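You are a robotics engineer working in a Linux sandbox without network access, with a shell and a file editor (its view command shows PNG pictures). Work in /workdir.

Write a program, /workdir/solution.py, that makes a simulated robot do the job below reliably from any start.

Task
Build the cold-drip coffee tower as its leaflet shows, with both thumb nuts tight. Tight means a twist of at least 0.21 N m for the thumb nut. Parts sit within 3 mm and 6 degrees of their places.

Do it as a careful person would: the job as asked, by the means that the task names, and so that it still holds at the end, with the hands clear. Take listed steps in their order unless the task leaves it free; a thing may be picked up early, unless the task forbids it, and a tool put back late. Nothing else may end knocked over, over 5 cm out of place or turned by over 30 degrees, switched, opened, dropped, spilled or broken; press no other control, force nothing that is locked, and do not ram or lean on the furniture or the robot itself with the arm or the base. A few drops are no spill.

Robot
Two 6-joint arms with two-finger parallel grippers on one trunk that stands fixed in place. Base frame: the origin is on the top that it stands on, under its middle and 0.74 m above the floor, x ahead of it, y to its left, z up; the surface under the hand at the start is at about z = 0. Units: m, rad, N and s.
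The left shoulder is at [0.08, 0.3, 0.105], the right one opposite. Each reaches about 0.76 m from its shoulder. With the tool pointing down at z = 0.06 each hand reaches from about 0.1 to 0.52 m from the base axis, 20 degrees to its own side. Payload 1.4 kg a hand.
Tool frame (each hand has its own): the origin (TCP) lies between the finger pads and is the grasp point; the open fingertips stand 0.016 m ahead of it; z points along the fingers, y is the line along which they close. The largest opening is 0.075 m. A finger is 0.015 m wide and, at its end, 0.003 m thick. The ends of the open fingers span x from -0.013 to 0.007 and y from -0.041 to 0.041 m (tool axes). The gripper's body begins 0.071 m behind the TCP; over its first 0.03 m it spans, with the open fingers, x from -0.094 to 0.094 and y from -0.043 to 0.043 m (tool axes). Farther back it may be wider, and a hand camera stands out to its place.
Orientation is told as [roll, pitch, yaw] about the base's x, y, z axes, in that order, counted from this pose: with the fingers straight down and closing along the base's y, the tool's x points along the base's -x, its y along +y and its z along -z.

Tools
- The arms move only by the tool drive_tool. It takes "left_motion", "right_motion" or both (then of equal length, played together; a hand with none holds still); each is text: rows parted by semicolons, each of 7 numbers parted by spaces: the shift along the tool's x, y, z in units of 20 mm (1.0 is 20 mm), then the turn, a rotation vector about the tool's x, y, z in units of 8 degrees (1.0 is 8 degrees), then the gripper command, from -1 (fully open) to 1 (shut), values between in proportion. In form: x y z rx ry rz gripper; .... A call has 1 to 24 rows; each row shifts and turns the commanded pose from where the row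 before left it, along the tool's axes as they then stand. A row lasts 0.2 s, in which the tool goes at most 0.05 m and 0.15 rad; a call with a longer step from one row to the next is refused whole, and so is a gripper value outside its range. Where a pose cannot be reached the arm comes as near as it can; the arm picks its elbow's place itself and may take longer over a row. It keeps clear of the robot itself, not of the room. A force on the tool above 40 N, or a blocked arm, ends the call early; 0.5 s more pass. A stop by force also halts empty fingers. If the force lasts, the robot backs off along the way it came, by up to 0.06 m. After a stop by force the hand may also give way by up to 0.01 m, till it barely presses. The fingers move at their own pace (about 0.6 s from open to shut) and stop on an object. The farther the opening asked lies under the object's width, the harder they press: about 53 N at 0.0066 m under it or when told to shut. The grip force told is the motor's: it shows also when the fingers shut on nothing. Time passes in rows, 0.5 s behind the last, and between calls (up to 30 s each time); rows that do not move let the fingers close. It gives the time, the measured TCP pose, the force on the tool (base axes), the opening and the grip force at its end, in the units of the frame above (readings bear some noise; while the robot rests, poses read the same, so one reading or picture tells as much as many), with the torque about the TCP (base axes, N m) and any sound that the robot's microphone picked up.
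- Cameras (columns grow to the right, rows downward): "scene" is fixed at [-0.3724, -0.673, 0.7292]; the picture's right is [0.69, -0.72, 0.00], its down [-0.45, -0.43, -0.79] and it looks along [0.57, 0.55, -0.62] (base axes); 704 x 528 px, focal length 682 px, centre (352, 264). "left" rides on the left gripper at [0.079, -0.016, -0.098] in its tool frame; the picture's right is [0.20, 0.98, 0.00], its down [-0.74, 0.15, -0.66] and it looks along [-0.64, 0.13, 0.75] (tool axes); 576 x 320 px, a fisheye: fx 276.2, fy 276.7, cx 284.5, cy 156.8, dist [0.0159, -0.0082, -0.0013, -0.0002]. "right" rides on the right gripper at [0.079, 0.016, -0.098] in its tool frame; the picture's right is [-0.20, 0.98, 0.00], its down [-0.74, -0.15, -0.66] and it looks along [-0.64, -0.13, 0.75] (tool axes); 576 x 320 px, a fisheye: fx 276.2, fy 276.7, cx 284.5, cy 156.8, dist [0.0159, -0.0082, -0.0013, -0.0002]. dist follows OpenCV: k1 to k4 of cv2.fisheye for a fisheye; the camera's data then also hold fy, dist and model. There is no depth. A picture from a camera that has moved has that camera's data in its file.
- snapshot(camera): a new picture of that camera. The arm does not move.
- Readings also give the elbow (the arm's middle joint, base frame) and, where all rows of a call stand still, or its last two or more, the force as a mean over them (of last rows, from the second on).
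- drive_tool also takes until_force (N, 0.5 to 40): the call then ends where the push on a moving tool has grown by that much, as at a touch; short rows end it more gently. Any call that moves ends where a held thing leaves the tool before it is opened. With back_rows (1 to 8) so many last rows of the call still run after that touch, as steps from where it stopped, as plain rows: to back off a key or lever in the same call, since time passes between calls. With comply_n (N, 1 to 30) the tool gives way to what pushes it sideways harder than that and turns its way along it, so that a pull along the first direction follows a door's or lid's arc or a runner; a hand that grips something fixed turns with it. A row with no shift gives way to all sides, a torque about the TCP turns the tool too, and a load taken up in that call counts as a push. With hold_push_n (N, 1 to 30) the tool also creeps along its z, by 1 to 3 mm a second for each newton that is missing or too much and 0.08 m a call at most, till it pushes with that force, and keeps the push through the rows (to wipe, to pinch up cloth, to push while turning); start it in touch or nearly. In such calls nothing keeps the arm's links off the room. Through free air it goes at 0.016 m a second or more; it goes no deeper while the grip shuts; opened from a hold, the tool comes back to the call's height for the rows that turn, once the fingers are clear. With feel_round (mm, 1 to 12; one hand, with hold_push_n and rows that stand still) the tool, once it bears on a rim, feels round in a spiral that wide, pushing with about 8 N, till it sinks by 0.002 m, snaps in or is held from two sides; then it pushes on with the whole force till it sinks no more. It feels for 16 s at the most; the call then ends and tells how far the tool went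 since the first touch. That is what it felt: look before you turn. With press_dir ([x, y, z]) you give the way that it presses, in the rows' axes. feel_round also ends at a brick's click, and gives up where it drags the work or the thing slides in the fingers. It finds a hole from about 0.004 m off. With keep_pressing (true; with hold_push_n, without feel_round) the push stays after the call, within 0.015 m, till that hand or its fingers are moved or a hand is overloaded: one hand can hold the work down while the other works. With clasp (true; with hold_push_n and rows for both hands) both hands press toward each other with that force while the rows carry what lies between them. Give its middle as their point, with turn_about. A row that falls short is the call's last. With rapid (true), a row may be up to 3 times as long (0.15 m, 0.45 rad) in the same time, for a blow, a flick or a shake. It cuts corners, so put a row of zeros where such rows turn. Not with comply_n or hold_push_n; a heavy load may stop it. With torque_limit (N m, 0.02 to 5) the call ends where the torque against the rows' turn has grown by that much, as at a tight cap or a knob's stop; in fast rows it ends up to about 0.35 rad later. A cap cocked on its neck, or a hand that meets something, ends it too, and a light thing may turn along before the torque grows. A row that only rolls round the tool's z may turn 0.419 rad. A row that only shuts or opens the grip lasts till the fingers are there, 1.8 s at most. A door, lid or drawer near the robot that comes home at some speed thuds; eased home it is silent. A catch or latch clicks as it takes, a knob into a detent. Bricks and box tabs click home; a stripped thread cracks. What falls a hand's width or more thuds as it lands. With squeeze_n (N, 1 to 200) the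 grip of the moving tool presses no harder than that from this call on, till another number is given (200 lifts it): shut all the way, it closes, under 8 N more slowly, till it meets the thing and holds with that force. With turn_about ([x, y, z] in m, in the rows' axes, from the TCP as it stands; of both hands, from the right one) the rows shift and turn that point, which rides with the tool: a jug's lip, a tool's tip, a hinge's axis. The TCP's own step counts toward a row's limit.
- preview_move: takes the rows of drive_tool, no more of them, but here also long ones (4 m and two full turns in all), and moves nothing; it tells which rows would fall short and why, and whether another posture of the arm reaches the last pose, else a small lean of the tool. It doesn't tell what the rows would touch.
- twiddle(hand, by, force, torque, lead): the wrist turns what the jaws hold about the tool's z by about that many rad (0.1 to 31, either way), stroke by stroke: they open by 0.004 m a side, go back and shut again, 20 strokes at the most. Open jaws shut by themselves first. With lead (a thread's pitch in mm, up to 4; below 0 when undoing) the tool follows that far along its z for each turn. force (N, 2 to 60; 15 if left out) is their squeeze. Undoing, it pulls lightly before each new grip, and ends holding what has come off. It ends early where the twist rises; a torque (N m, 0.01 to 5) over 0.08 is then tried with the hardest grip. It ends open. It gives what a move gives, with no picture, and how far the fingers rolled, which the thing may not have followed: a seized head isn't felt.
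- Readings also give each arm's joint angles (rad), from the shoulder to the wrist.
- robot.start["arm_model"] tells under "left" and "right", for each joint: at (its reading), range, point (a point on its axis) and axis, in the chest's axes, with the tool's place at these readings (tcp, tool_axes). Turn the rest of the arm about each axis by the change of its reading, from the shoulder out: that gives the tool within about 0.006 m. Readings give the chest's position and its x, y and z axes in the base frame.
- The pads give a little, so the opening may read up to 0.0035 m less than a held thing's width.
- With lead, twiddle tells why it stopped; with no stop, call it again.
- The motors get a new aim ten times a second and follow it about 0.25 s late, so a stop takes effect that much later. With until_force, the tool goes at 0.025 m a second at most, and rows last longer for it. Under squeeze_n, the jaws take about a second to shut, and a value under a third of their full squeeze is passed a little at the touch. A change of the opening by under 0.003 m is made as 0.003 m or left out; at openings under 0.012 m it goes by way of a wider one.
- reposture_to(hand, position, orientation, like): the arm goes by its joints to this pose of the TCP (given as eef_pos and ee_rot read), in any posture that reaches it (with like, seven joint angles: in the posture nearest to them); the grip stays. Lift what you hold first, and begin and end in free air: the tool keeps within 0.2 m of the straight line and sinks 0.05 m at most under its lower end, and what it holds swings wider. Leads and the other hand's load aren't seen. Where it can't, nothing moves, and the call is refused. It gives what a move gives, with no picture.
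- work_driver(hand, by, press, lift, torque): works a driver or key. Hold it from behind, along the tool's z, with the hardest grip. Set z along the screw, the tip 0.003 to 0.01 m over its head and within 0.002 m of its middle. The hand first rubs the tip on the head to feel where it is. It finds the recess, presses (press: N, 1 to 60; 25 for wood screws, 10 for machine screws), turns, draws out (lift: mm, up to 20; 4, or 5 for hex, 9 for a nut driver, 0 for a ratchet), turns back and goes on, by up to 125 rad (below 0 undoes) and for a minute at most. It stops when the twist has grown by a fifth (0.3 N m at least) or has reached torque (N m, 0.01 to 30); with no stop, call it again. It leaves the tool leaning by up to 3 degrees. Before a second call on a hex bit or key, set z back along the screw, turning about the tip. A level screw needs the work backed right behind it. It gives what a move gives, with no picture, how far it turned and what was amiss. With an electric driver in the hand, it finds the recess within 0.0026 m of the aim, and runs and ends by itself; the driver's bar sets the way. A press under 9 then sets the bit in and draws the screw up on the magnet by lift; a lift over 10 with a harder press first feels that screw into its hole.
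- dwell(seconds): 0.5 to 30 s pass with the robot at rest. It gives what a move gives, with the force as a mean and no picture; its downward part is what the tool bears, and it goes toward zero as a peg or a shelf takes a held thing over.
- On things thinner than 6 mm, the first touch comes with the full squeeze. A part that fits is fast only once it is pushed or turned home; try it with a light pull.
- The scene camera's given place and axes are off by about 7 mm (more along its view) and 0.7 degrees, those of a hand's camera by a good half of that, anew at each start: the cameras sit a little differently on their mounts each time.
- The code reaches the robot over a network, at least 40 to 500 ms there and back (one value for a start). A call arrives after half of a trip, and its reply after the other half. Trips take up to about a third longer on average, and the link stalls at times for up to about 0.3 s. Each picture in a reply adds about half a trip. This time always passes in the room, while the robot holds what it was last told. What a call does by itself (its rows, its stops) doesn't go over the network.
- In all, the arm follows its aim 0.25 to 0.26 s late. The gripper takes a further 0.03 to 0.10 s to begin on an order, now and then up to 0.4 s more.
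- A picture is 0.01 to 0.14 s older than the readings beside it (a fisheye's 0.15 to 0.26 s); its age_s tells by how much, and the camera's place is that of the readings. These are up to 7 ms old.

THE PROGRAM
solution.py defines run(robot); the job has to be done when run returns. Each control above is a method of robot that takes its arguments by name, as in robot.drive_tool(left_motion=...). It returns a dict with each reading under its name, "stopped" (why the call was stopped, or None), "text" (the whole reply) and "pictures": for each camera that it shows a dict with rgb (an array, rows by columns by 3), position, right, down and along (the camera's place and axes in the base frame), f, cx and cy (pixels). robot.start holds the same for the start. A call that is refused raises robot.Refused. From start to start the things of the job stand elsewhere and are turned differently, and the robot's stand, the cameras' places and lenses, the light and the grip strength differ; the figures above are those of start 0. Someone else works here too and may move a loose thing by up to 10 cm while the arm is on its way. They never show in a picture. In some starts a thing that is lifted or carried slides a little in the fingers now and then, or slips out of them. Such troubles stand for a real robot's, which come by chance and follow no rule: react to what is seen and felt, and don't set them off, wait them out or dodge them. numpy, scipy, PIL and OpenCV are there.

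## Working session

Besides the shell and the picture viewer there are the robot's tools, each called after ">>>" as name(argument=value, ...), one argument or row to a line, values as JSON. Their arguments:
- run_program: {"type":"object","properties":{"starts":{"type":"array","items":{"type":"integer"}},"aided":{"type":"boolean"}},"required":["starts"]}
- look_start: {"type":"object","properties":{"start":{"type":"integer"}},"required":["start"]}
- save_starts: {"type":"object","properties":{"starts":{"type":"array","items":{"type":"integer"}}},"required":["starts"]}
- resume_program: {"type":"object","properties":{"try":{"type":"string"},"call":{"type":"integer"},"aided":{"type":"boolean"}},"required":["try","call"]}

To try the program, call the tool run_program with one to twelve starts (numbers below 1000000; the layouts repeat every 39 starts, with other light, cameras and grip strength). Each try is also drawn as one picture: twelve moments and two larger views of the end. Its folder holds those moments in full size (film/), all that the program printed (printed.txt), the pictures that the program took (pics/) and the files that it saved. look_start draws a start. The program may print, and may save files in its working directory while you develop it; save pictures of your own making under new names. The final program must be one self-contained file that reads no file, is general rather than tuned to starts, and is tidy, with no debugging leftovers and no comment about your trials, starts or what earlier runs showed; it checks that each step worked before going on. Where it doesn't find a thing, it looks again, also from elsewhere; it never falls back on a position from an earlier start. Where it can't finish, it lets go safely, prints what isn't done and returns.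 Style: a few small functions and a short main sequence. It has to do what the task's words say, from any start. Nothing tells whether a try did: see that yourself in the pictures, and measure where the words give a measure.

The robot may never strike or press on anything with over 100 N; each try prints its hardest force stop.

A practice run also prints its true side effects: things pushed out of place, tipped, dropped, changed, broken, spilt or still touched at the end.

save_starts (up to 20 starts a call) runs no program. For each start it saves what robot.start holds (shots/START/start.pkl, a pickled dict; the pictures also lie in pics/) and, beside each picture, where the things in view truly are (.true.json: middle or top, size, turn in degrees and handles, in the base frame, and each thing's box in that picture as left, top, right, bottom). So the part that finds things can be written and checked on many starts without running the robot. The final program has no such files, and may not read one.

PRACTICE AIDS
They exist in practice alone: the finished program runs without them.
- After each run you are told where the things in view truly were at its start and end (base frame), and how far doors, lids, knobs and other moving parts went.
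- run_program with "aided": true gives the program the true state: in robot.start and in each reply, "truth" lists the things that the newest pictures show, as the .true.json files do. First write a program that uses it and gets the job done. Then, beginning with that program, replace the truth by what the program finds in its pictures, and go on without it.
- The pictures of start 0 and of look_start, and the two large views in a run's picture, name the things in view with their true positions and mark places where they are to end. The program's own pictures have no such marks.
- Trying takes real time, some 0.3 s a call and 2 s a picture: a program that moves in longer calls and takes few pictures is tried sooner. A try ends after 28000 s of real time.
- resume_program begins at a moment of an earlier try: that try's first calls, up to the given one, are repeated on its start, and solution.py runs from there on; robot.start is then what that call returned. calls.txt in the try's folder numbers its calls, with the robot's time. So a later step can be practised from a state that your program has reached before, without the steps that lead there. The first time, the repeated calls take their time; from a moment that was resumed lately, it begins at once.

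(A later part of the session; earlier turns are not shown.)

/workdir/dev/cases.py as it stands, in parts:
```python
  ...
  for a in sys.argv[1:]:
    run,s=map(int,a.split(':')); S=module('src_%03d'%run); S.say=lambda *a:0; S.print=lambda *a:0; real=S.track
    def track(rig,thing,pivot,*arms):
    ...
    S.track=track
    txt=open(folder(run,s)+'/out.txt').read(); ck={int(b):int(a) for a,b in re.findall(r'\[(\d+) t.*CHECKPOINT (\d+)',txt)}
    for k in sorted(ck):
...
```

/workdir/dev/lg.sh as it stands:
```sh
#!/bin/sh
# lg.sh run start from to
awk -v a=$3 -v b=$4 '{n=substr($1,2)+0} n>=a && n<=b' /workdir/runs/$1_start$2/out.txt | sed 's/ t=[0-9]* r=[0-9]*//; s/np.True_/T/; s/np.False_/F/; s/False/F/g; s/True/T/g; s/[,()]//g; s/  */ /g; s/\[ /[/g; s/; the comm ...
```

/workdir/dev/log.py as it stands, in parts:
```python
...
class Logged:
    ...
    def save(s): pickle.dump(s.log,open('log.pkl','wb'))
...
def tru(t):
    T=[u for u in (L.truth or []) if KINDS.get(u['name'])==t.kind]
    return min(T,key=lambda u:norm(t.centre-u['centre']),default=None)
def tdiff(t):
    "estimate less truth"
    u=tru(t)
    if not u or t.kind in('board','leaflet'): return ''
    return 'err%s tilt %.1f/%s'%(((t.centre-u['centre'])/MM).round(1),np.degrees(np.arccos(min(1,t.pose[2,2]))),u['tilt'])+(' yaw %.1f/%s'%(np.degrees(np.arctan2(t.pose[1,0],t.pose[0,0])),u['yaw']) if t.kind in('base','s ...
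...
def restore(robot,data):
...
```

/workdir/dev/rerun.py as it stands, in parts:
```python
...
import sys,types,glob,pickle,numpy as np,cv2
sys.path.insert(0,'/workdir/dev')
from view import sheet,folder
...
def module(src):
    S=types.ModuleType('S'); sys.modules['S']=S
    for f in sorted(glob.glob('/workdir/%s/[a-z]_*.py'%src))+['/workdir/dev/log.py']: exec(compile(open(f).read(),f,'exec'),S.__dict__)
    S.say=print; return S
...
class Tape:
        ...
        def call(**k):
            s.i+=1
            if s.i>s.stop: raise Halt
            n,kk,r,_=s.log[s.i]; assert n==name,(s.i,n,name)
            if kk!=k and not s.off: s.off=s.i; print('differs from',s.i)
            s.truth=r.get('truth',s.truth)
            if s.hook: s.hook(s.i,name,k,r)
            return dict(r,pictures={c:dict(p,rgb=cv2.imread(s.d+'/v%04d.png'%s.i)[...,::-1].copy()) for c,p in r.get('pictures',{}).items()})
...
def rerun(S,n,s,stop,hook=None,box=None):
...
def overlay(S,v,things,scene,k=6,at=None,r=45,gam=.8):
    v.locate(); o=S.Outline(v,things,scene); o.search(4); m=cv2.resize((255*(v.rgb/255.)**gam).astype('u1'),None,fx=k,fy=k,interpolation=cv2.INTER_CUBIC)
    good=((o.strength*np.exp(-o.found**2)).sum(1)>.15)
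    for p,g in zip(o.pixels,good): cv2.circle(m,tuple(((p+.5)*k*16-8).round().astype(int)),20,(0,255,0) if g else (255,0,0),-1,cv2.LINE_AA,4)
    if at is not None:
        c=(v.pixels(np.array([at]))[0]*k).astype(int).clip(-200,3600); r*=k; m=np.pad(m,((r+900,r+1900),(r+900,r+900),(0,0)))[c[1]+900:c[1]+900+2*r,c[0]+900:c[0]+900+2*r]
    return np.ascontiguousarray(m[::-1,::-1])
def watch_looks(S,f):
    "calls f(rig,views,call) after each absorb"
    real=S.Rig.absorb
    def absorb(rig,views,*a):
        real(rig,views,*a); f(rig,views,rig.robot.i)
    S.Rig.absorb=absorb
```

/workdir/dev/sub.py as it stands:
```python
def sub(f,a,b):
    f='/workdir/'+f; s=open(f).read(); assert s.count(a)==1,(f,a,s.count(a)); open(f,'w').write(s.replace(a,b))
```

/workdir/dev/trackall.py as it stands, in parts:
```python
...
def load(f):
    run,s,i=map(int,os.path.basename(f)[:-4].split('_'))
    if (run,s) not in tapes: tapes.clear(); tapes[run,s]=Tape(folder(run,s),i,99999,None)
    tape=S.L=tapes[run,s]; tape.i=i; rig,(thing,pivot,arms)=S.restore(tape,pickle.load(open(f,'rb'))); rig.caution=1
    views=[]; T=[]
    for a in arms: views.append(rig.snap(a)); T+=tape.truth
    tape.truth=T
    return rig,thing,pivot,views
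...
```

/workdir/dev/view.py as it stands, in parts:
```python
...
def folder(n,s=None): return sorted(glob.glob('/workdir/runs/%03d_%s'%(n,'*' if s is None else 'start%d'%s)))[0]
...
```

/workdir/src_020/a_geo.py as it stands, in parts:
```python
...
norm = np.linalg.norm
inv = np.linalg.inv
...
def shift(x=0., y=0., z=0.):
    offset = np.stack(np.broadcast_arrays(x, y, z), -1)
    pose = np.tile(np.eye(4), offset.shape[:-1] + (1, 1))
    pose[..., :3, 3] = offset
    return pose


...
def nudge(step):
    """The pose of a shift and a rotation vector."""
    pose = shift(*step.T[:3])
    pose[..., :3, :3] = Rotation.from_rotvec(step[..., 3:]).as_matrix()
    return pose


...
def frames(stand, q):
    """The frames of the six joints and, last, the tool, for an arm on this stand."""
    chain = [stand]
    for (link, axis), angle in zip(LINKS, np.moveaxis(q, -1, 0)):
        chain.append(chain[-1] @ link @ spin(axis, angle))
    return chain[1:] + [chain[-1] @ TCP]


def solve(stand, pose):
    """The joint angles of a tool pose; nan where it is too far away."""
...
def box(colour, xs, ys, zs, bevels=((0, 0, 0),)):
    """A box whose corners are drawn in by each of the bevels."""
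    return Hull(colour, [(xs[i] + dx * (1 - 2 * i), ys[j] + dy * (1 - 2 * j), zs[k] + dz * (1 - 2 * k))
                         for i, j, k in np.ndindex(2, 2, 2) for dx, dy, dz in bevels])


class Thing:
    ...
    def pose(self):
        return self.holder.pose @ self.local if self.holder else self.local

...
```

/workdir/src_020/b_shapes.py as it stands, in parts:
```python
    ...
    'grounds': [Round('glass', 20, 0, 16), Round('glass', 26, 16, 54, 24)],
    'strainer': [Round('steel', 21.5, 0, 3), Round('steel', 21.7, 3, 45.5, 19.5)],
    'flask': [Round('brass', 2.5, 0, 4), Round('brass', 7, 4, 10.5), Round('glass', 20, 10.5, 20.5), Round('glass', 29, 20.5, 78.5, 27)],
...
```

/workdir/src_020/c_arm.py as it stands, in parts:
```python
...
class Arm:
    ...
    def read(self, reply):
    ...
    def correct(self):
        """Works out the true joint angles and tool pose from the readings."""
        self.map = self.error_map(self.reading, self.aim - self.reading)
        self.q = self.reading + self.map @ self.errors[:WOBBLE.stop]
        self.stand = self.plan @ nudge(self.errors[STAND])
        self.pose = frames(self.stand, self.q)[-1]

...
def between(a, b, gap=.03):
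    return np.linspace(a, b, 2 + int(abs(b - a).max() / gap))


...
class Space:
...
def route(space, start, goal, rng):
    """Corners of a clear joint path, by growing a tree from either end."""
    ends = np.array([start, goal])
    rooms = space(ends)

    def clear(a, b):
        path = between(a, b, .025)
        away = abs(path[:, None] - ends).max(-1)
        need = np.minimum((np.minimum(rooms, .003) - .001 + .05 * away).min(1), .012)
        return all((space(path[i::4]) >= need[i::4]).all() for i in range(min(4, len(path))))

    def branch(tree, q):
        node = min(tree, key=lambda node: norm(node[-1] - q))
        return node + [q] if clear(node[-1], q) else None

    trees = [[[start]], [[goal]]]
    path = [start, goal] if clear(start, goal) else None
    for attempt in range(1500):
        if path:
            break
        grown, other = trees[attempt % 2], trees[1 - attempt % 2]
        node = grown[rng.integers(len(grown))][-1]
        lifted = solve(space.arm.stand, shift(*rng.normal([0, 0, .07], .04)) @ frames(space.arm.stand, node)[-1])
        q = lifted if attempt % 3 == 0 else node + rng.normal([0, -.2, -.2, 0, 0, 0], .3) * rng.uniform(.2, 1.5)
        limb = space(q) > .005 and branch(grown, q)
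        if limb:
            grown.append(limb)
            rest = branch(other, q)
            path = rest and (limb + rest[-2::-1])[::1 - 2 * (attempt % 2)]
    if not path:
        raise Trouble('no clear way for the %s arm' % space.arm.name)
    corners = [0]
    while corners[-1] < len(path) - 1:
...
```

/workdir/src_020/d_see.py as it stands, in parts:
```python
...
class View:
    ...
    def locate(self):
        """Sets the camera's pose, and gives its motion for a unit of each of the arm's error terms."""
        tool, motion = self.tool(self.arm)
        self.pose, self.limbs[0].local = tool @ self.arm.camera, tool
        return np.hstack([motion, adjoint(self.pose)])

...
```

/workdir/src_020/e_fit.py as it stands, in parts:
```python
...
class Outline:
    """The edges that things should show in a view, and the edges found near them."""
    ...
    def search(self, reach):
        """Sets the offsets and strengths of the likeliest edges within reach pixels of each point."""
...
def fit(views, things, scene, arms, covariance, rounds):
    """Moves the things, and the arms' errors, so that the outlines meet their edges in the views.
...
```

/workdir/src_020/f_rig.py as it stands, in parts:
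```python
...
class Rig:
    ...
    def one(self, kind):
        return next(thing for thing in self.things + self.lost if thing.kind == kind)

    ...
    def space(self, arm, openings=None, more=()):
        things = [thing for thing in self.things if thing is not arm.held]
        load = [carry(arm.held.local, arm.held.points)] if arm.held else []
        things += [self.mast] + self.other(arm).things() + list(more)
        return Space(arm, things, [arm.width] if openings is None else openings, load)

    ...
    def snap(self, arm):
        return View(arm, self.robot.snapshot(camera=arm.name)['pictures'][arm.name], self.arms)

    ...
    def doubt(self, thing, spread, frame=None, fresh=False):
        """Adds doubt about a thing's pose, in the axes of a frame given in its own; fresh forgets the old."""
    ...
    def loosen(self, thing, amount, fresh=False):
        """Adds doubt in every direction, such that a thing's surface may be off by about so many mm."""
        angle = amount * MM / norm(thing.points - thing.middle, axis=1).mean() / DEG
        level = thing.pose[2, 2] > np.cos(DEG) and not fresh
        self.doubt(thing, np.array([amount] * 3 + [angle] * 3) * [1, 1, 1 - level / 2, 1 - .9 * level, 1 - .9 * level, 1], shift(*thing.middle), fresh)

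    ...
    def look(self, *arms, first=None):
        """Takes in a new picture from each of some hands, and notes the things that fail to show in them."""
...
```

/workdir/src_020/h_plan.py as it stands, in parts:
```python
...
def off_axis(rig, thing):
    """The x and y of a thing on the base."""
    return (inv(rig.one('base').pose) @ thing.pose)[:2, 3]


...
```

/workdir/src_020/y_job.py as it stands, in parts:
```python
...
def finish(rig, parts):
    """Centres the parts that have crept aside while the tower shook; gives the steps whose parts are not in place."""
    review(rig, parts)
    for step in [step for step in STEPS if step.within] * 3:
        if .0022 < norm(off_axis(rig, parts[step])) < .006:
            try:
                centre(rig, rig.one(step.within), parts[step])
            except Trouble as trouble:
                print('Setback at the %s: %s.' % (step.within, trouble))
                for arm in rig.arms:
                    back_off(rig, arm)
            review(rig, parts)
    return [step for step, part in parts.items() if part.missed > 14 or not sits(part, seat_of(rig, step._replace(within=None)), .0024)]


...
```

```bash
cd /workdir; export OMP_NUM_THREADS=1 OPENBLAS_NUM_THREADS=1; python - <<'EOF'
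import sys; sys.path.insert(0,'/workdir/dev')
from sub import sub
sub('src/c_arm.py','''    """Corners of a clear joint path, by growing a tree from either end."""
    ends = np.array([start, goal])
    rooms = space(ends)
''','''    """Corners of a clear joint path, by growing a tree from either end.

    The room has to widen with the distance from the ends, but ever more slowly while no path is found.
    """
    ends, widening = np.array([start, goal]), .05
    rooms = space(ends)
''')
sub('src/c_arm.py','- .001 + .05 * away)','- .001 + widening * away)')
sub('src/c_arm.py','''        grown, other = trees[attempt % 2], trees[1 - attempt % 2]
''','''        grown, other, widening = trees[attempt % 2], trees[1 - attempt % 2], .05 / (1 + (attempt / 500) ** 3)
''')
sub('src/c_arm.py','''        lifted = solve(space.arm.stand, shift(*rng.normal([0, 0, .07], .04)) @ frames(space.arm.stand, node)[-1])
        q = lifted if attempt % 3 == 0 else node + rng.normal([0, -.2, -.2, 0, 0, 0], .3) * rng.uniform(.2, 1.5)
        limb = space(q) > .005 and branch(grown, q)''','''        lifted = solve(space.arm.stand, shift(*rng.normal([0, 0, .07], .04)) @ frames(space.arm.stand, node)[-1])
        q = lifted if attempt % 3 == 0 else node + rng.normal([0, -.2, -.2, 0, 0, 0], .3) * rng.uniform(.1, 1.5)
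        limb = space(q) > .1 * widening and branch(grown, q)''')
EOF
cat > /tmp/rt.py <<'EOF'
import sys,time; sys.path.insert(0,'/workdir/dev')
from rerun import *
N=module('src'); S=module('src_020'); real=S.route; S.print=lambda *a:0
def route(space,a,b,rng):
    try: return real(space,a,b,rng)
    except S.Trouble:
        out=[]
        for k in range(6):
            t0=time.time()
            try: p=N.route(space,a,b,np.random.default_rng(k)); P=np.vstack([S.between(x,y,.02) for x,y in zip(p,p[1:])]); r=space(P); out.append('%d/%.1f/%d %.0fs'%(len(p),r.min()*1e3,(r<.005).sum(),time.time()-t0))
            except N.Trouble: out.append('X')
        arm=space.arm; sp=lambda o:box[-1].space(arm,[o])(a)*1e3
        print(S.L.i,out,np.round([sp(o) for o in (.075,.065,.055,.04,.02,.004)],1),flush=True); raise
S.route=route; box=[]
for s,stop in (136,92),(142,90),(144,89): rig,F=rerun(S,20,s,stop,box=box)
EOF
python /tmp/rt.py
```

```text
87 ['4/2.0/12 2s', '3/1.5/10 2s', '3/2.0/10 2s', '4/2.0/7 2s', '3/1.9/10 1s', '4/1.7/13 2s'] [ 2.   1.6 -2.1 -1.1  7.7 12.8]
88 ['3/1.8/11 2s', '4/2.0/8 1s', '4/2.0/8 2s', '4/2.0/6 1s', '3/2.0/9 2s', '4/2.0/9 2s'] [ 2.   6.2  5.1  5.5 10.8 15.8]
89 ['3/1.5/11 2s', '3/1.7/8 2s', '4/1.3/6 1s', '4/1.7/5 1s', '3/1.7/12 1s', '4/1.7/10 1s'] [ 1.7  6.7  8.2  8.8 12.9 17. ]
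90 ['3/0.4/9 1s', '3/0.4/7 1s', '4/0.3/11 1s', '3/0.4/9 1s', '3/0.4/9 1s', '4/0.4/7 1s'] [ 0.4  5.3  7.1 11.4 14.  16.3]
89 ['3/1.0/6 1s', '3/1.4/9 2s', '4/1.2/7 2s', '3/0.9/11 2s', '4/1.4/10 1s', '4/1.3/7 1s'] [ 1.4  3.2  1.1  2.4 10.9 15.8]
86 ['4/-0.6/8 1s', '3/-0.2/9 1s', '4/-0.2/7 1s', '3/-0.2/7 1s', '3/-0.5/7 1s', '4/-0.2/9 1s'] [-0.2  0.6 -1.6 -0.9  7.1 13.1]
88 ['4/-1.0/6 1s', '4/-1.0/10 1s', '3/-1.0/8 1s', '3/-1.0/10 1s', '3/-1.3/6 1s', '3/-1.0/6 1s'] [-1.   0.3 -0.9 -1.5  6.7 12.7]
```

```bash
cd /workdir; export OMP_NUM_THREADS=1 OPENBLAS_NUM_THREADS=1; cat > dev/reviewtest.py <<'EOF'
# replays the pictures of the first review with other doubts; the motion comes from the tape
import sys,os; sys.path.insert(0,'/workdir/dev')
from rerun import *
S=module('src'); out=[]
def ax(T):
    by=lambda n:[np.array(t['centre']) for t in T if t['name']==n]
    return by
for d in sorted(glob.glob('/workdir/runs/0%s_start*'%sys.argv[1])):
    if not os.path.exists(d+'/ck_15.pkl'): continue
    data=pickle.load(open(d+'/ck_15.pkl','rb')); tape=S.L=Tape(d,data[2],99999,None); res={}
    for name,amount,rounds in ('old',0,1),('1.5',1.5,1),('each',1.5,4):
        tape.i=data[2]; rig,P=S.restore(tape,data); parts=[p for a,p in P if a=='mount']; n=0; T=[]
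        for p in parts: rig.loosen(p,.5)
        mid=[p for p in parts if p.kind in('carafe','grounds','strainer','flask','lid')]
        for p in mid: rig.doubt(p,(amount,amount,0,0,0,0))
        while n<4:
            name_,k,r,_=tape.log[tape.i+1]
            if name_=='snapshot':
                arm=[a for a in rig.arms if a.name==k['camera']][0]; rig.look(arm); n+=1; T+=tape.truth
                if rounds>1 and n<4:
                    for p in mid: rig.doubt(p,(.5,.5,0,0,0,0))
            else:
                aims={}
                for a in rig.arms:
                    if a.name+'_motion' in k:
                        M=S.frames(a.plan,a.aim)[-1]
                        for row in k[a.name+'_motion'].split(';'): M=M@S.nudge(np.array(row.split(),float)[:6]*np.repeat([.02,8*S.DEG],3))
                        aims[a]=S.solve(a.plan,M)
                rig.call(name_,aims,**k)
        base=rig.one('base'); R=base.pose[:3,:3]; tape.truth=T
        ref=np.mean([R.T@np.array(S.tru(p)['centre']) for p in parts if p.kind in('tube','nut','shelf')]+[R.T@np.array(S.tru(base)['centre'])]*2,0)
        res[name]=np.array([S.off_axis(rig,p) for p in mid])*1e3; res['true']=np.array([(R.T@np.array(S.tru(p)['centre'])-ref)[:2] for p in mid])*1e3
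        res['n']=[rig.support[p][0] for p in mid]
        rel=np.mean([(np.linalg.inv(base.pose)@p.pose)[:2,3] for p in parts if p.kind in('tube','nut','shelf')],0)*1e3; res[name+'rel']=res[name]-rel
    res['tilt']=S.tru(base)['tilt']; res['d']=d[-12:]; out.append(res)
pickle.dump(out,open('/tmp/rev%s.pkl'%sys.argv[1][-3:].strip('[]'),'wb'))
EOF
(python dev/reviewtest.py '1[89]' & python dev/reviewtest.py 20; wait) 2>&1 | tail; python - <<'EOF'
import pickle,glob,numpy as np
np.set_printoptions(precision=2,suppress=True,linewidth=200)
R=[r for f in glob.glob('/tmp/rev*.pkl') for r in pickle.load(open(f,'rb')) if r['tilt']==0]; print(len(R))
T=np.array([r['true'] for r in R])
for k in 'old','1.5','each','oldrel','1.5rel':
    E=np.array([r[k] for r in R]); print(k,'rms',np.sqrt(((E-T)**2).sum(2).mean(0)),'max',np.linalg.norm(E-T,axis=2).max(0),'slope',(E*T).sum((0,2))/(T*T).sum((0,2)))
for r in R:
    if max(np.linalg.norm(r['true'][2]),np.linalg.norm(r['1.5'][2]))>1.8: print(r['d'],r['true'][2],r['old'][2],r['1.5'][2],r['each'][2],r['n'])
print(np.linalg.norm(T,axis=2).max(0))
EOF
```

```text
27
old rms [0.76 0.83 0.88 0.67 0.61] max [1.51 1.48 1.61 1.47 1.75] slope [0.97 0.82 0.75 0.81 0.77]
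1.5 rms [0.77 1.01 1.05 1.36 0.71] max [1.42 2.01 2.15 4.1  1.57] slope [0.94 0.77 0.72 1.16 0.81]
each rms [0.78 1.16 1.17 1.72 0.78] max [1.5  2.2  2.36 5.09 1.77] slope [0.9  0.75 0.68 0.97 0.84]
oldrel rms [0.54 0.83 0.89 0.58 0.6 ] max [1.05 1.42 2.06 1.24 1.17] slope [0.98 0.91 0.84 0.8  0.76]
1.5rel rms [0.55 0.96 1.05 1.2  0.66] max [1.08 1.76 2.48 3.31 1.33] slope [0.96 0.87 0.81 1.17 0.81]
020_start142 [ 0.76 -1.71] [ 1.35 -0.26] [ 1.32 -0.87] [ 1.24 -0.98] [np.int64(72), np.int64(63), np.int64(23), np.int64(83), np.int64(0)]
020_start143 [1.48 2.74] [1.61 1.53] [1.85 1.74] [1.84 1.78] [np.int64(62), np.int64(82), np.int64(28), np.int64(11), np.int64(0)]
020_start148 [2.38 2.05] [1.63 0.71] [1.47 0.69] [1.55 0.89] [np.int64(76), np.int64(67), np.int64(37), np.int64(15), np.int64(0)]
/018_start40 [-2.06  0.02] [-0.67 -0.38] [-0.68 -0.21] [-0.82 -0.9 ] [np.int64(87), np.int64(76), np.int64(53), np.int64(95), np.int64(5)]
/018_start55 [ 1.31 -2.96] [ 0.91 -2.56] [ 0.86 -2.24] [ 0.88 -1.53] [np.int64(60), np.int64(83), np.int64(80), np.int64(60), np.int64(0)]
/018_start62 [-2.16  0.64] [-2.57 -0.32] [-2.58 -0.71] [-2.72 -1.03] [np.int64(61), np.int64(83), np.int64(42), np.int64(0), np.int64(0)]
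/018_start73 [-1.99  0.53] [-1.6   0.38] [-1.62  0.75] [-1.36  0.84] [np.int64(107), np.int64(80), np.int64(16), np.int64(0), np.int64(0)]
/018_start76 [1.8  2.43] [1.71 2.18] [1.97 2.33] [1.93 2.2 ] [np.int64(50), np.int64(90), np.int64(39), np.int64(62), np.int64(0)]
/019_start78 [1.54 0.54] [1.94 0.07] [1.83 0.52] [1.83 0.52] [np.int64(71), np.int64(89), np.int64(16), np.int64(0), np.int64(0)]
/019_start90 [-0.89 -2.9 ] [-0.07 -2.7 ] [ 0.03 -2.42] [-0.04 -2.39] [np.int64(80), np.int64(79), np.int64(16), np.int64(0), np.int64(0)]
/019_start92 [ 0.5  -1.65] [ 0.64 -1.43] [ 0.76 -1.84] [ 0.79 -1.95] [np.int64(74), np.int64(0), np.int64(0), np.int64(0), np.int64(0)]
[2.32 2.3  3.24 2.1  2.06]
```

```bash
cd /workdir; sed -i 's/if .0022 < norm(off_axis/if .0017 < norm(off_axis/' src/y_job.py; grep -n "PRINT Setback" runs/020_start{122,145,149,124,143}/out.txt | grep -v "no way" | cut -c1-120; n=$(grep "does not sit" runs/020_start122/out.txt | sed 's/^\[\([0-9]*\).*/\1/'); sh dev/lg.sh 020 122 $((n-16)) $((n+42)) 170 | grep -v "creep\|grip"
```

```text
runs/020_start122/out.txt:310:[435 t=666 r=1593] PRINT Setback at the shelf: the shelf does not sit right. 
runs/020_start145/out.txt:8:[53 t=107 r=495] PRINT Setback at the carafe: the carafe is not where it was. 
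runs/020_start145/out.txt:265:[424 t=738 r=1610] PRINT Setback at the tube: the tube did not go in. 
runs/020_start145/out.txt:330:[519 t=872 r=1901] PRINT Setback at the shelf: stopped in row 5 (left hand): the held thin
runs/020_start149/out.txt:107:[179 t=282 r=780] PRINT Setback at the shelf: stopped in row 5 (left hand): the held thing
runs/020_start149/out.txt:331:[521 t=842 r=1827] PRINT Setback at the nut: the hand does not get to the nut. 
runs/020_start124/out.txt:196:[289 t=454 r=1180] PRINT Setback at the strainer: stopped in row 9 (left hand): the held t
runs/020_start124/out.txt:795:[1002 t=1656 r=4111] PRINT Setback at the flask: the flask slid in the fingers. 
runs/020_start124/out.txt:812:[1018 t=1678 r=4145] PRINT Setback at the flask: stopped in row 7 (right hand): the held t
runs/020_start143/out.txt:20:[71 t=149 r=532] PRINT Setback at the carafe: the carafe slid in the fingers. 
[419] look lr shelf 397/0.56 err[5.3 0.9 2. ] tilt 0.5/1 yaw -89.6/90.0 | at [-1.8 2.5 236.5] lean [0.5 0.1] yaw 0.1 | base 41/0.29 err[5.9 1.2 2. ] tilt 0.1/0 yaw -89.8/
[420] slide miss [0.7 -0.6 -1. ] F [5.0 -5.9 5.1]
[423] look lr shelf 388/0.58 err[5.7 1.2 1.6] tilt 0.3/0 yaw -89.6/90.0 | at [-0.2 -0.2 223.1] lean [0.1 0.3] yaw 0.1 | base 31/0.18 err[5.9 1.1 2. ] tilt 0.1/0 yaw -89.8
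[425] look lr shelf 388/0.59 err[5.6 1.2 1.7] tilt 0.2/0 yaw -89.6/90.0 | at [-0.3 -0.3 223.2] lean [0. 0.3] yaw 0.1 | base 30/0.25 err[6. 1. 2.] tilt 0.1/0 yaw -89.8/-90
[426] slide miss [0.5 0.3 -0.3] F [4.4 -5.7 4.7]
[428] look lr shelf 368/0.59 err[5.5 1.4 1.5] tilt 0.3/1 yaw -89.7/90.0 | at [-1.4 0.5 207. ] lean [0.1 0. ] yaw 0.4 | base 16/0.16 err[6.2 0.2 2. ] tilt 0.2/0 yaw -90.0/
[428] ENTERED T
[429] slide miss [0.5 0.9 -0. ] F [4.0 -4.6 4.8]
[431] look lr shelf 375/0.59 err[5.2 0.8 1.5] tilt 0.2/1 yaw -89.8/90.0 | at [-0.9 -0. 196. ] lean [0. 0.] yaw 0.3 | base 41/0.29 err[6.3 0.2 2. ] tilt 0.2/0 yaw -90.0/-9
[431] RELEASE off [-0.9 -0.0 1.0 -0.0 0.0 0.3]
[435] look lr shelf 285/0.59 err[4.3 -4.2 -3.2] tilt 1.2/0 yaw -88.2/90.0 | at [4.8 -0.8 190.3] lean [-1.3 -0. ] yaw 1.8 | base 47/0.21 err[6.1 0.7 1.9] tilt 0.1/0 yaw -9
[435] PRINT Setback at the shelf: the shelf does not sit right. 
[435] RECOVER 1
[435] TAKE shelf left cost 1.2 at [-65.7651 0. 14.9166] t 55
[440] look l shelf 113/0.30 err[4.5 -4.2 -3.3] tilt 1.2/0 yaw -88.3/90.0 | at [4.8 -0.2 190.4] lean [-1.2 0.2] yaw 1.5 | base 28/0.47 err[6. 0.6 1.9] tilt 0.2/0 yaw -89.8
[442] look l shelf 142/0.61 err[5.2 -3.8 0.7] tilt 0.2/0 yaw -89.6/90.0 | at [4.6 0.7 194.6] lean [-0.2 0.2] yaw 0.2 | base 28/0.62 err[6. 0.7 1.7] tilt 0.3/0 yaw -89.8/-
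[443] slide miss [-1. -1. 2.9] F [-3.0 1.5 -3.8]
[444] look l shelf 142/0.59 err[5.1 -3.2 1.1] tilt 0.2/0 yaw -89.7/90.0 | at [4. 0.6 195. ] lean [-0.1 0.2] yaw 0.1 | base 25/0.58 err[6. 0.8 1.6] tilt 0.4/0 yaw -89.8/-9
[445] slide miss [0.8 -0.8 1.2] F [0.5 1.3 3.1]
[449] look l shelf 96/0.61 err[5. -2. 1.5] tilt 0.1/0 yaw -89.6/90.0 | at [2.9 0.5 195.3] lean [0.2 0.1] yaw 0.2 | base 24/0.34 err[5.7 0.7 1.6] tilt 0.2/0 yaw -89.8/-90.
[451] look l shelf 80/0.61 err[5.6 -0.7 1.8] tilt 0.5/0 yaw -89.5/90.0 | at [1.6 1.1 195.8] lean [0.4 -0.3] yaw 0.3 | base 18/0.39 err[5.6 0.7 1.6] tilt 0.2/0 yaw -89.8/-
[451] held off plan [-0.9 0.1 -2.6 0.4 0.0 0.1]
[451] RELEASE off [1.6 1.1 0.8 0.3 0.3 0.3]
[455] look lr shelf 152/0.64 err[5.2 0.4 1.7] tilt 0.2/0 yaw -89.6/90.0 | at [1.1 0.8 195.7] lean [0.5 0.1] yaw 0.2 | base 30/0.54 err[5.6 1.1 1.5] tilt 0.3/0 yaw -89.8/-
[455] DONE mount shelf setbacks 1 err[5.2 0.4 1.7] tilt 0.2/0 yaw -89.6/90.0 [1.1 0.8 195.7]
[455] CHECKPOINT 9 cpu 145 MB 329
[455] INSPECT nut err[5.2 0.6 2.7] tilt 38.2/0
[468] INSPECTED nut err[5.8 0.6 1.8] tilt 0.0/0
[468] INSPECT nut err[6.4 1.2 2. ] tilt 0.1/0
[476] INSPECTED nut err[6.7 0.5 1.8] tilt 0.0/0
[476] TAKE nut right cost 3.0 at [6.7601 2.4605 20.0177] t 40
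```

```bash
cd /workdir; export OMP_NUM_THREADS=1 OPENBLAS_NUM_THREADS=1; cat > /tmp/c122.py <<'EOF'
import sys; sys.path.insert(0,'/workdir/dev')
from rerun import *
S=module('src_020'); S.print=lambda *a:0; real=S.track; G=S.Guess
def track(rig,thing,pivot,*arms):
    if S.L.i<432: return real(rig,thing,pivot,*arms)
    views=[rig.snap(a) for a in arms]; scene=[e for e in rig.things+rig.fixed if e is not thing]
    g=G(thing.kind,thing.pose,views,scene); print(len(g.views),g.support,g.clarity,S.tdiff(thing),S.tdiff(g.thing))
    cv2.imwrite('/workdir/pics/tk.png',np.vstack([np.hstack([overlay(S,v,[t],scene,k=3,at=thing.centre,r=130) for v in views]) for t in (thing,g.thing)])[...,::-1]); raise Halt
S.track=track; rerun(S,20,122,436)
EOF
python /tmp/c122.py
```

```text
2 0.5644282159905821 0.5474197896763997 err[ 5.2 -0.   1.5] tilt 0.2/0 yaw -90.0/90.0 err[ 4.2 -3.7 -3.5] tilt 1.1/0 yaw -88.3/90.0
```

View /workdir/pics/tk.png

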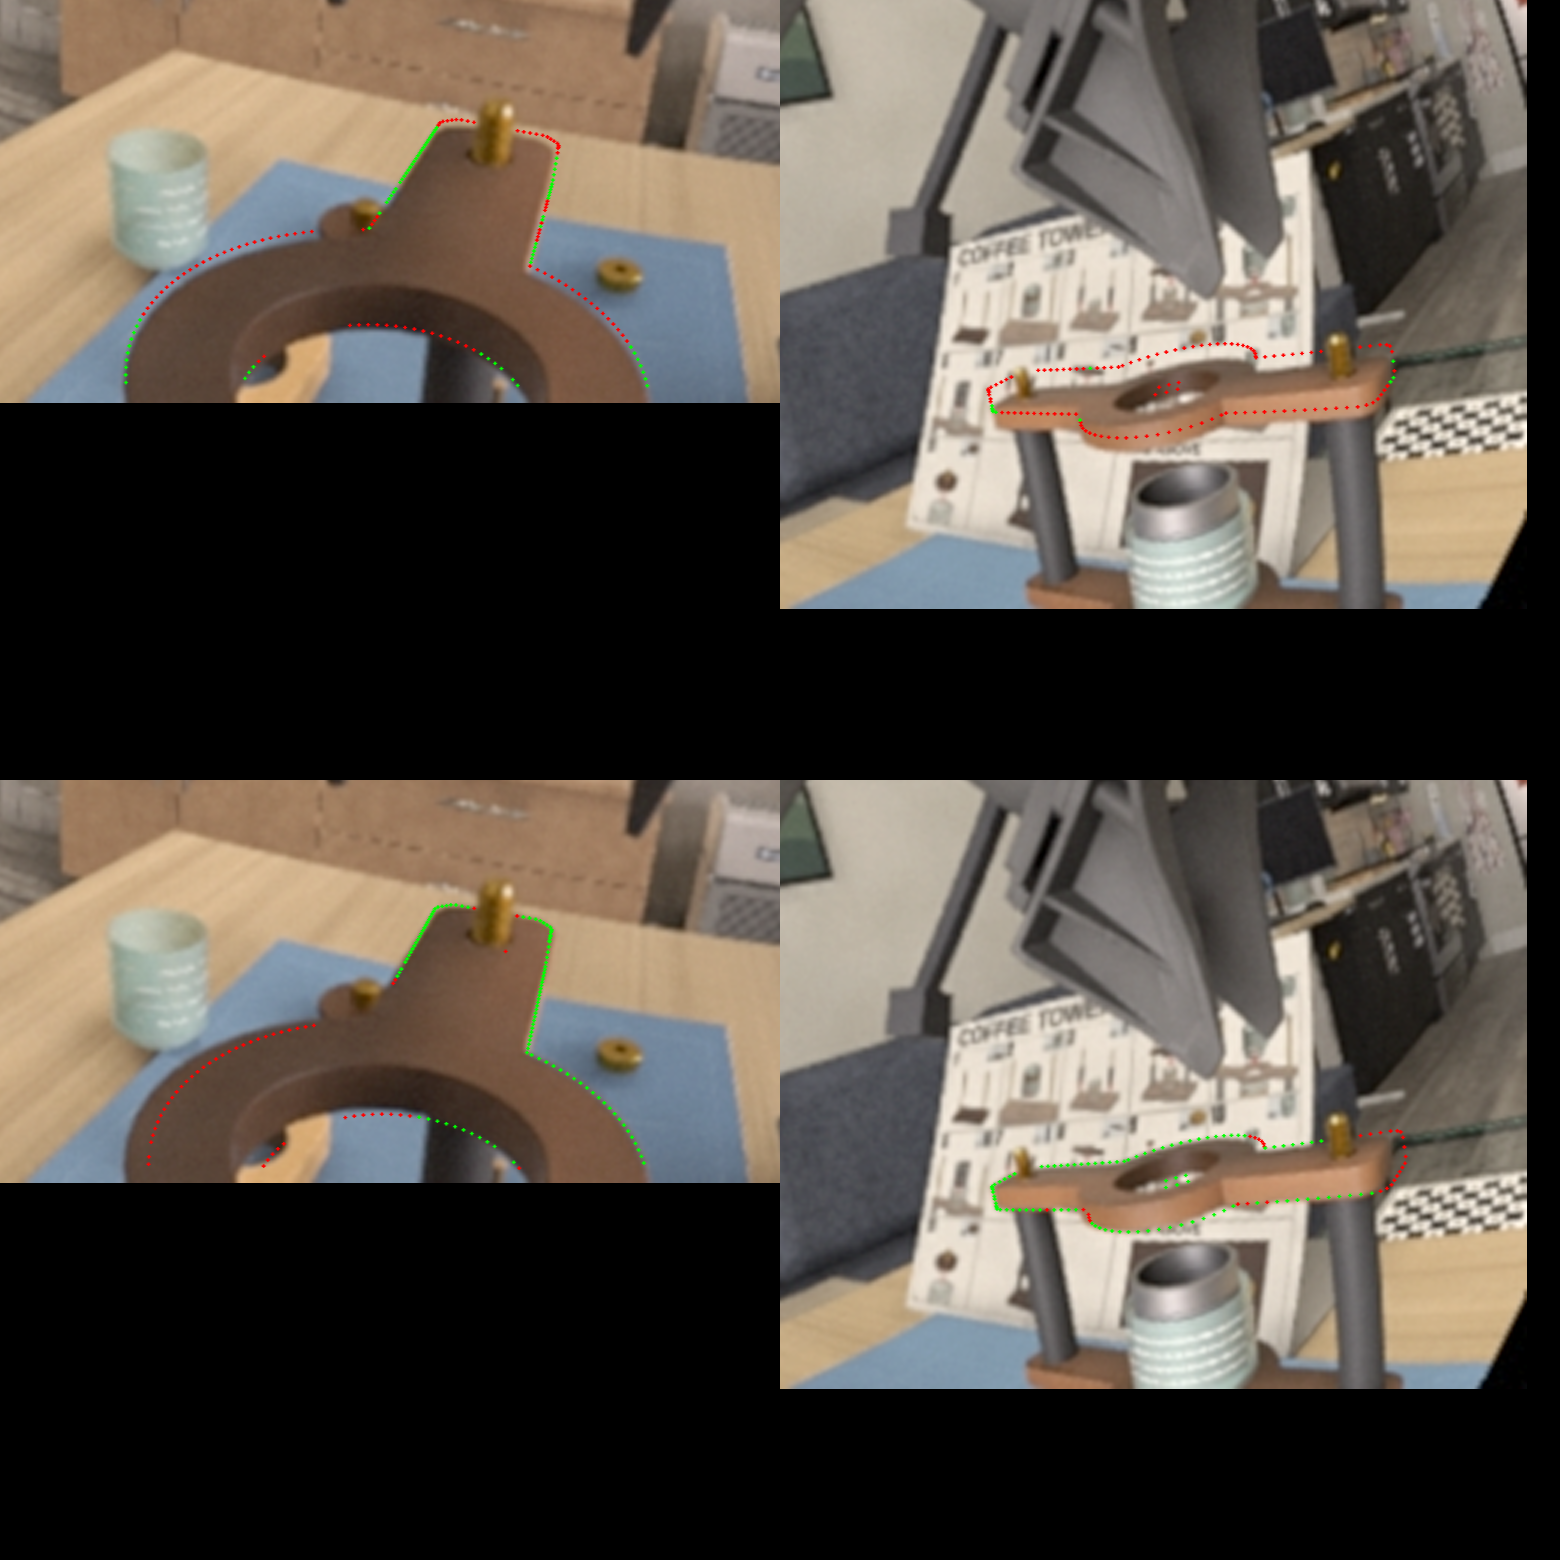

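```bash
cd /workdir; export OMP_NUM_THREADS=1; python - <<'EOF'
import pickle,numpy as np,cv2
d='/workdir/runs/020_start122'; log=pickle.load(open(d+'/log.pkl','rb')); prev=None
for i in range(414,437):
    n,k,r,_=log[i]
    if n=='snapshot':
        if k['camera']=='right':
            g=np.float32(cv2.imread(d+'/v%04d.png'%i,0))[:, 60:200]
            print(i,'snap right',np.round(r['pictures']['right']['position'],4),r['pictures']['right'].get('age_s'),None if prev is None else np.round(cv2.phaseCorrelate(prev,g)[0],2)); prev=g
    else: print(i,n,[x for x in k],r['right_joint angles'],r['right_force'])
EOF
```

```text
414 drive_tool ['left_motion'] [-1.206, 0.391, 0.0, 0.984, 1.379, 1.588, -0.017] [-1.8, 5.1, -3.2]
415 drive_tool ['right_motion'] [-1.323, -0.579, 0.0, 1.347, -0.099, 0.693, 1.054] [2.4, 0.2, 1.7]
416 drive_tool ['right_motion'] [1.4, -0.745, 0.0, 1.717, 0.429, 1.428, 1.44] [3.1, 0.1, 1.5]
417 drive_tool ['right_motion'] [2.227, -0.717, 0.0, 1.639, 1.461, 2.332, 0.674] [2.4, 0.3, -5.3]
419 snap right [ 0.0028 -0.2547  0.3058] 0.169 None
420 drive_tool ['left_motion'] [2.227, -0.717, 0.0, 1.637, 1.461, 2.332, 0.67] [2.2, 0.4, -3.2]
421 drive_tool ['left_motion'] [2.227, -0.717, 0.0, 1.637, 1.461, 2.332, 0.67] [1.3, 1.0, -3.7]
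423 snap right [ 0.003  -0.2549  0.306 ] 0.193 [-0.35 -0.69]
425 snap right [ 0.003  -0.2549  0.306 ] 0.183 [0.12 0.04]
426 drive_tool ['left_motion'] [2.227, -0.717, 0.0, 1.635, 1.463, 2.332, 0.67] [1.0, 0.7, -5.1]
428 snap right [ 0.003  -0.2548  0.3062] 0.17 [-0.02 -0.11]
429 drive_tool ['left_motion'] [2.227, -0.717, 0.0, 1.635, 1.463, 2.332, 0.67] [0.7, 0.4, -4.5]
431 snap right [ 0.0035 -0.255   0.3066] 0.179 [-0.17 -0.12]
432 drive_tool ['left_motion'] [2.227, -0.717, 0.0, 1.634, 1.463, 2.332, 0.67] [1.0, 1.2, -4.4]
433 drive_tool ['left_motion'] [2.227, -0.717, 0.0, 1.634, 1.463, 2.332, 0.67] [0.7, 0.7, -3.2]
435 snap right [ 0.0035 -0.255   0.3068] 0.169 [ 0.04 -0.25]
436 drive_tool ['right_motion'] [0.349, -0.248, 0.0, 0.757, 0.436, 1.504, -0.026] [-1.0, 1.1, 0.0]
```

```bash
cd /workdir; export OMP_NUM_THREADS=1 OPENBLAS_NUM_THREADS=1; cat > dev/lock.py <<'EOF'
# per view: the support after the update, and after a loose fit of the arm's wobble alone
import sys,re,copy; sys.path.insert(0,'/workdir/dev')
from rerun import *
for a in sys.argv[1:]:
    run,s=map(int,a.split(':')); S=module('src_%03d'%run); S.say=S.print=lambda *a:0; R=[]
    def sup(rig,v):
        v.locate(); o=S.Outline(v,rig.things,rig.things+rig.fixed); o.search(4); sh=(o.strength*np.exp(-o.found**2)).sum(1); return len(sh),(sh/(sh+.15)).mean() if len(sh) else 0
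    def seen(rig,views,i):
        if len(views)>2: return
        for v in views:
            n,p=sup(rig,v); q=p; e=np.zeros(6)
            if p<.45 and n>40:
                E=[x.errors for x in rig.arms]; P=[t.local for t in rig.things]; C=rig.covariance.copy(); w=rig.arms.index(v.arm)*36+np.r_[S.WOBBLE]; C[w,w]+=.008**2
                S.fit([v],rig.things,rig.things+rig.fixed,rig.arms,C,4); q=sup(rig,v)[1]; e=(v.arm.errors-E[rig.arms.index(v.arm)])[S.WOBBLE]
                for x,y in zip(rig.arms,E): x.errors=y; x.correct()
                for x,y in zip(rig.things,P): x.local=y
            R.append((i,n,p,q,*e,*v.arm.q))
    watch_looks(S,seen); txt=open(folder(run,s)+'/out.txt').read(); ck={int(b):int(a) for a,b in re.findall(r'\[(\d+) t.*CHECKPOINT (\d+)',txt)}
    for k in sorted(ck):
        if k in (10,12,15): continue
        try: rerun(S,run,s,ck.get(k+1,ck[k]+40))
        except Exception as e: print(a,k,repr(e))
    R=np.array(R); np.save('/tmp/lock_%d.npy'%s,R); B=R[R[:,3]>R[:,2]+.15]
    print(a,len(R),np.percentile(R[R[:,1]>40,2],[2,10,50]).round(2),'relocked',[(int(r[0]),int(r[1]),round(float(r[2]),2),round(float(r[3]),2)) for r in B],flush=True)
EOF
(timeout 570 python dev/lock.py 20:122 20:136 20:143 20:148 & timeout 570 python dev/lock.py 20:145 20:149 20:124 20:142; wait) 2>&1 | cut -c1-700
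```

```text
20:122 232 [0.33 0.57 0.66] relocked [(419, 386, 0.24, 0.62), (423, 378, 0.23, 0.61), (425, 377, 0.24, 0.61), (428, 350, 0.26, 0.62), (431, 353, 0.25, 0.61)]
20:145 254 [0.53 0.6  0.68] relocked []
20:149 231 [0.61 0.66 0.72] relocked []
20:136 232 [0.58 0.63 0.72] relocked []
20:143 220 [0.46 0.63 0.71] relocked []
20:124 251 [0.52 0.63 0.72] relocked []
20:142 243 [0.58 0.61 0.69] relocked [(399, 721, 0.15, 0.66)]
20:148 222 [0.45 0.61 0.7 ] relocked []
```

```bash
cd /workdir; export OMP_NUM_THREADS=1; python - <<'EOF'
import numpy as np,glob
np.set_printoptions(precision=2,suppress=True,linewidth=200)
for f in glob.glob('/tmp/lock_*.npy'):
    R=np.load(f)
    for r in R[(R[:,2]<.42)&(R[:,1]>40)]: print(f[-7:-4],r[:4],(r[4:10]*1e3).round(),r[10:])
EOF
sh dev/lg.sh 020 142 394 404 190;  sh dev/lg.sh 020 145 385 426 165 | grep -v "creep\|grip"
```

```text
142 [399.   721.     0.15   0.66] [36.  1.  1.  2. -2. -8.] [-0.39 -0.37  2.    1.23 -0.74 -1.18]
122 [419.   386.     0.24   0.62] [ 4. -9. -6. -3. 12. -8.] [ 2.23 -0.72  1.65  1.42  0.74  0.69]
122 [423.   378.     0.23   0.61] [ 6. -8. -5. -5. 12. -9.] [ 2.24 -0.71  1.65  1.43  0.75  0.69]
122 [425.   377.     0.24   0.61] [ 6. -9. -4. -5. 13. -9.] [ 2.24 -0.71  1.65  1.43  0.75  0.69]
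122 [428.   350.     0.26   0.62] [  5. -11.  -5.  -4.  11.  -7.] [ 2.22 -0.71  1.65  1.42  0.74  0.68]
122 [431.   353.     0.25   0.61] [  4. -10.  -7.  -3.  11.  -7.] [ 2.23 -0.71  1.64  1.42  0.74  0.69]
122 [435.   380.     0.41   0.42] [ 1. -0. -1.  1.  0. -3.] [ 2.23 -0.71  1.64  1.42  0.74  0.68]
122 [440.   273.     0.39   0.52] [ 3. -7. 14. -3.  1.  7.] [-0.61 -0.19  1.47  1.14  0.74  0.63]
[395] look lr tube 103/0.71 err[11.7 5.7 -0.3] tilt 0.4/0 | at [-75.8 -0.2 115. ] lean [-0. 0.1] | base 121/0.63 err[10.6 7.4 0.2] tilt 0.3/0 yaw 50.8/49.0
[395] DONE mount tube setbacks 0 err[11.7 5.7 -0.3] tilt 0.4/0 [-75.8 -0.2 115. ]
[395] CHECKPOINT 7 cpu 136 MB 319
[395] TAKE tube right cost 2.2 at [-0. -4.9497 68.5355] t 45
[399] look r tube 26/0.09 err[17.4 10. 0.1] tilt 0.0/0 MISS base 8 97/0.15 MISS shelf 7 74/0.16 MISS flask 12 79/0.10 MISS carafe 5 72/0.19 MISS tube 8 44/0.06 MISS tube 6 29/0.03 MISS tube 
[401] look r tube 70/0.85 err[17.5 10. 0.2] tilt 0.0/0
[402] slide miss [0.1 1.1 0.4] F [-0.1 -1.6 2.9]
[402] creep 0 miss [[0.1 1.1 0.4]]
[403] look r tube 79/0.85 err[17.5 10. 0.2] tilt 0.1/0
[404] slide miss [-0.1 -0.2 0.4] F [0.6 -1.3 1.9]
[404] creep 0 miss [[-0.1 -0.2 0.4]]
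[387] look rl tube 130/0.78 err[-4. -1.5 2.1] tilt 0.7/1 | at [-73.2 2.3 237.8] lean [-0.6 -0.6] | base 245/0.65 err[-4.5 -1.6 1.9] tilt 0.2/0 yaw -30.1/150.0
[388] slide miss [-0.9 -1.9 -2.3] F [1.8 2.1 2.7]
[391] look rl tube 129/0.75 err[-4.3 -1.2 2.3] tilt 0.3/0 | at [-74.6 -0.5 221.9] lean [-0.2 0. ] | base 253/0.67 err[-4.5 -1.6 1.8] tilt 0.2/0 yaw -30.1/150.0
[393] look rl tube 128/0.74 err[-3.3 -1.2 2.2] tilt 0.4/0 | at [-74.7 -0.5 221.9] lean [-0.3 0. ] | base 255/0.66 err[-4.4 -1.6 1.8] tilt 0.1/0 yaw -30.1/150.0
[394] slide miss [-0.2 -0.9 0.1] F [0.4 4.7 4.2]
[396] look rl tube 123/0.75 err[-3.5 -1.6 2.2] tilt 0.3/0 | at [-75.6 -0.7 206.8] lean [0.2 -0.1] | base 245/0.63 err[-4.2 -2. 1.8] tilt 0.2/0 yaw -30.0/150.0
[396] ENTERED T
[397] slide miss [0.1 0.1 0.6] F [2.1 4.3 3.4]
[399] look rl tube 105/0.75 err[-4.4 -1.2 2.8] tilt 0.4/0 | at [-76. -0.2 116.4] lean [0.3 -0. ] | base 258/0.58 err[-3.8 -2. 1.8] tilt 0.2/0 yaw -30.0/150.0
[399] RELEASE off [-1.0 -0.2 1.4 0.0 0.3 -0.5]
[403] look lr tube 115/0.75 err[-3.6 -1.5 1.5] tilt 0.3/0 | at [-75.6 -0.3 115.4] lean [0.2 -0. ] | base 265/0.63 err[-4.1 -2. 1.6] tilt 0.2/0 yaw -29.9/150.0
[403] DONE mount tube setbacks 0 err[-3.6 -1.5 1.5] tilt 0.3/0 [-75.6 -0.3 115.4]
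[403] CHECKPOINT 7 cpu 131 MB 379
[403] TAKE tube right cost 2.3 at [3.5412 2.9715 74.9535] t 40
[406] look r tube 57/0.85 err[-5.4 -2.1 2.2] tilt 0.1/0
[407] slide miss [0.4 0.1 0.3] F [1.1 3.7 3.4]
[408] look r tube 67/0.85 err[-5.4 -2.1 2.2] tilt 0.1/0
[409] slide miss [0.6 0.9 0.7] F [0.5 2.2 2.4]
[413] look r tube 102/0.76 err[-5.5 -2. 2.3] tilt 0.2/0
[415] slide miss [-0.8 0.7 -1.3] F [-2.2 0.8 -4.0]
[416] look r tube 82/0.80 err[-4.4 -2.5 0.5] tilt 1.7/0
[416] held off plan [1.2 -0.2 0.1 0.5 -2.1 -0.4]
[416] SET DOWN
[419] look r tube 82/0.86 err[-5.1 -2.9 2.1] tilt 1.3/2
[420] slide miss [0.1 0.1 1.4] F [1.2 0.8 1.4]
[420] RELEASE off [0.2 -0.2 0.4 -0.1 -0.1 0.0]
[424] look lr tube 68/0.86 err[-5.3 -2.2 2.2] tilt 0.3/0
[424] PRINT Setback at the tube: the tube did not go in. 
[424] RECOVER 1
[425] TAKE tube right cost 2.3 at [3.1816 3.7917 68.5355] t 45
```

```bash
cd /workdir; ls; wc -l src/*.py; cat mk.sh; ps aux | grep -c python
```

```text
__pycache__
cases
dev
found
mk.sh
pics
runs
shots
solution.py
src
src_017
src_018
src_019
src_020
start0
tk0
tk1
   263 src/a_geo.py
    52 src/b_shapes.py
   228 src/c_arm.py
   170 src/d_see.py
   119 src/e_fit.py
   213 src/f_rig.py
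   226 src/g_find.py
   210 src/h_plan.py
   267 src/i_work.py
   102 src/j_nuts.py
   134 src/y_job.py
    16 src/z_run.py
  2000 total
#!/bin/sh
# mk.sh [experiment] : builds solution.py
cd /workdir
if [ -n "$1" ]; then cat src/[a-z]_*.py dev/log.py dev/$1.py > solution.py; else cat src/[a-z]_*.py | grep -v '# DEV' > solution.py; fi
2
```

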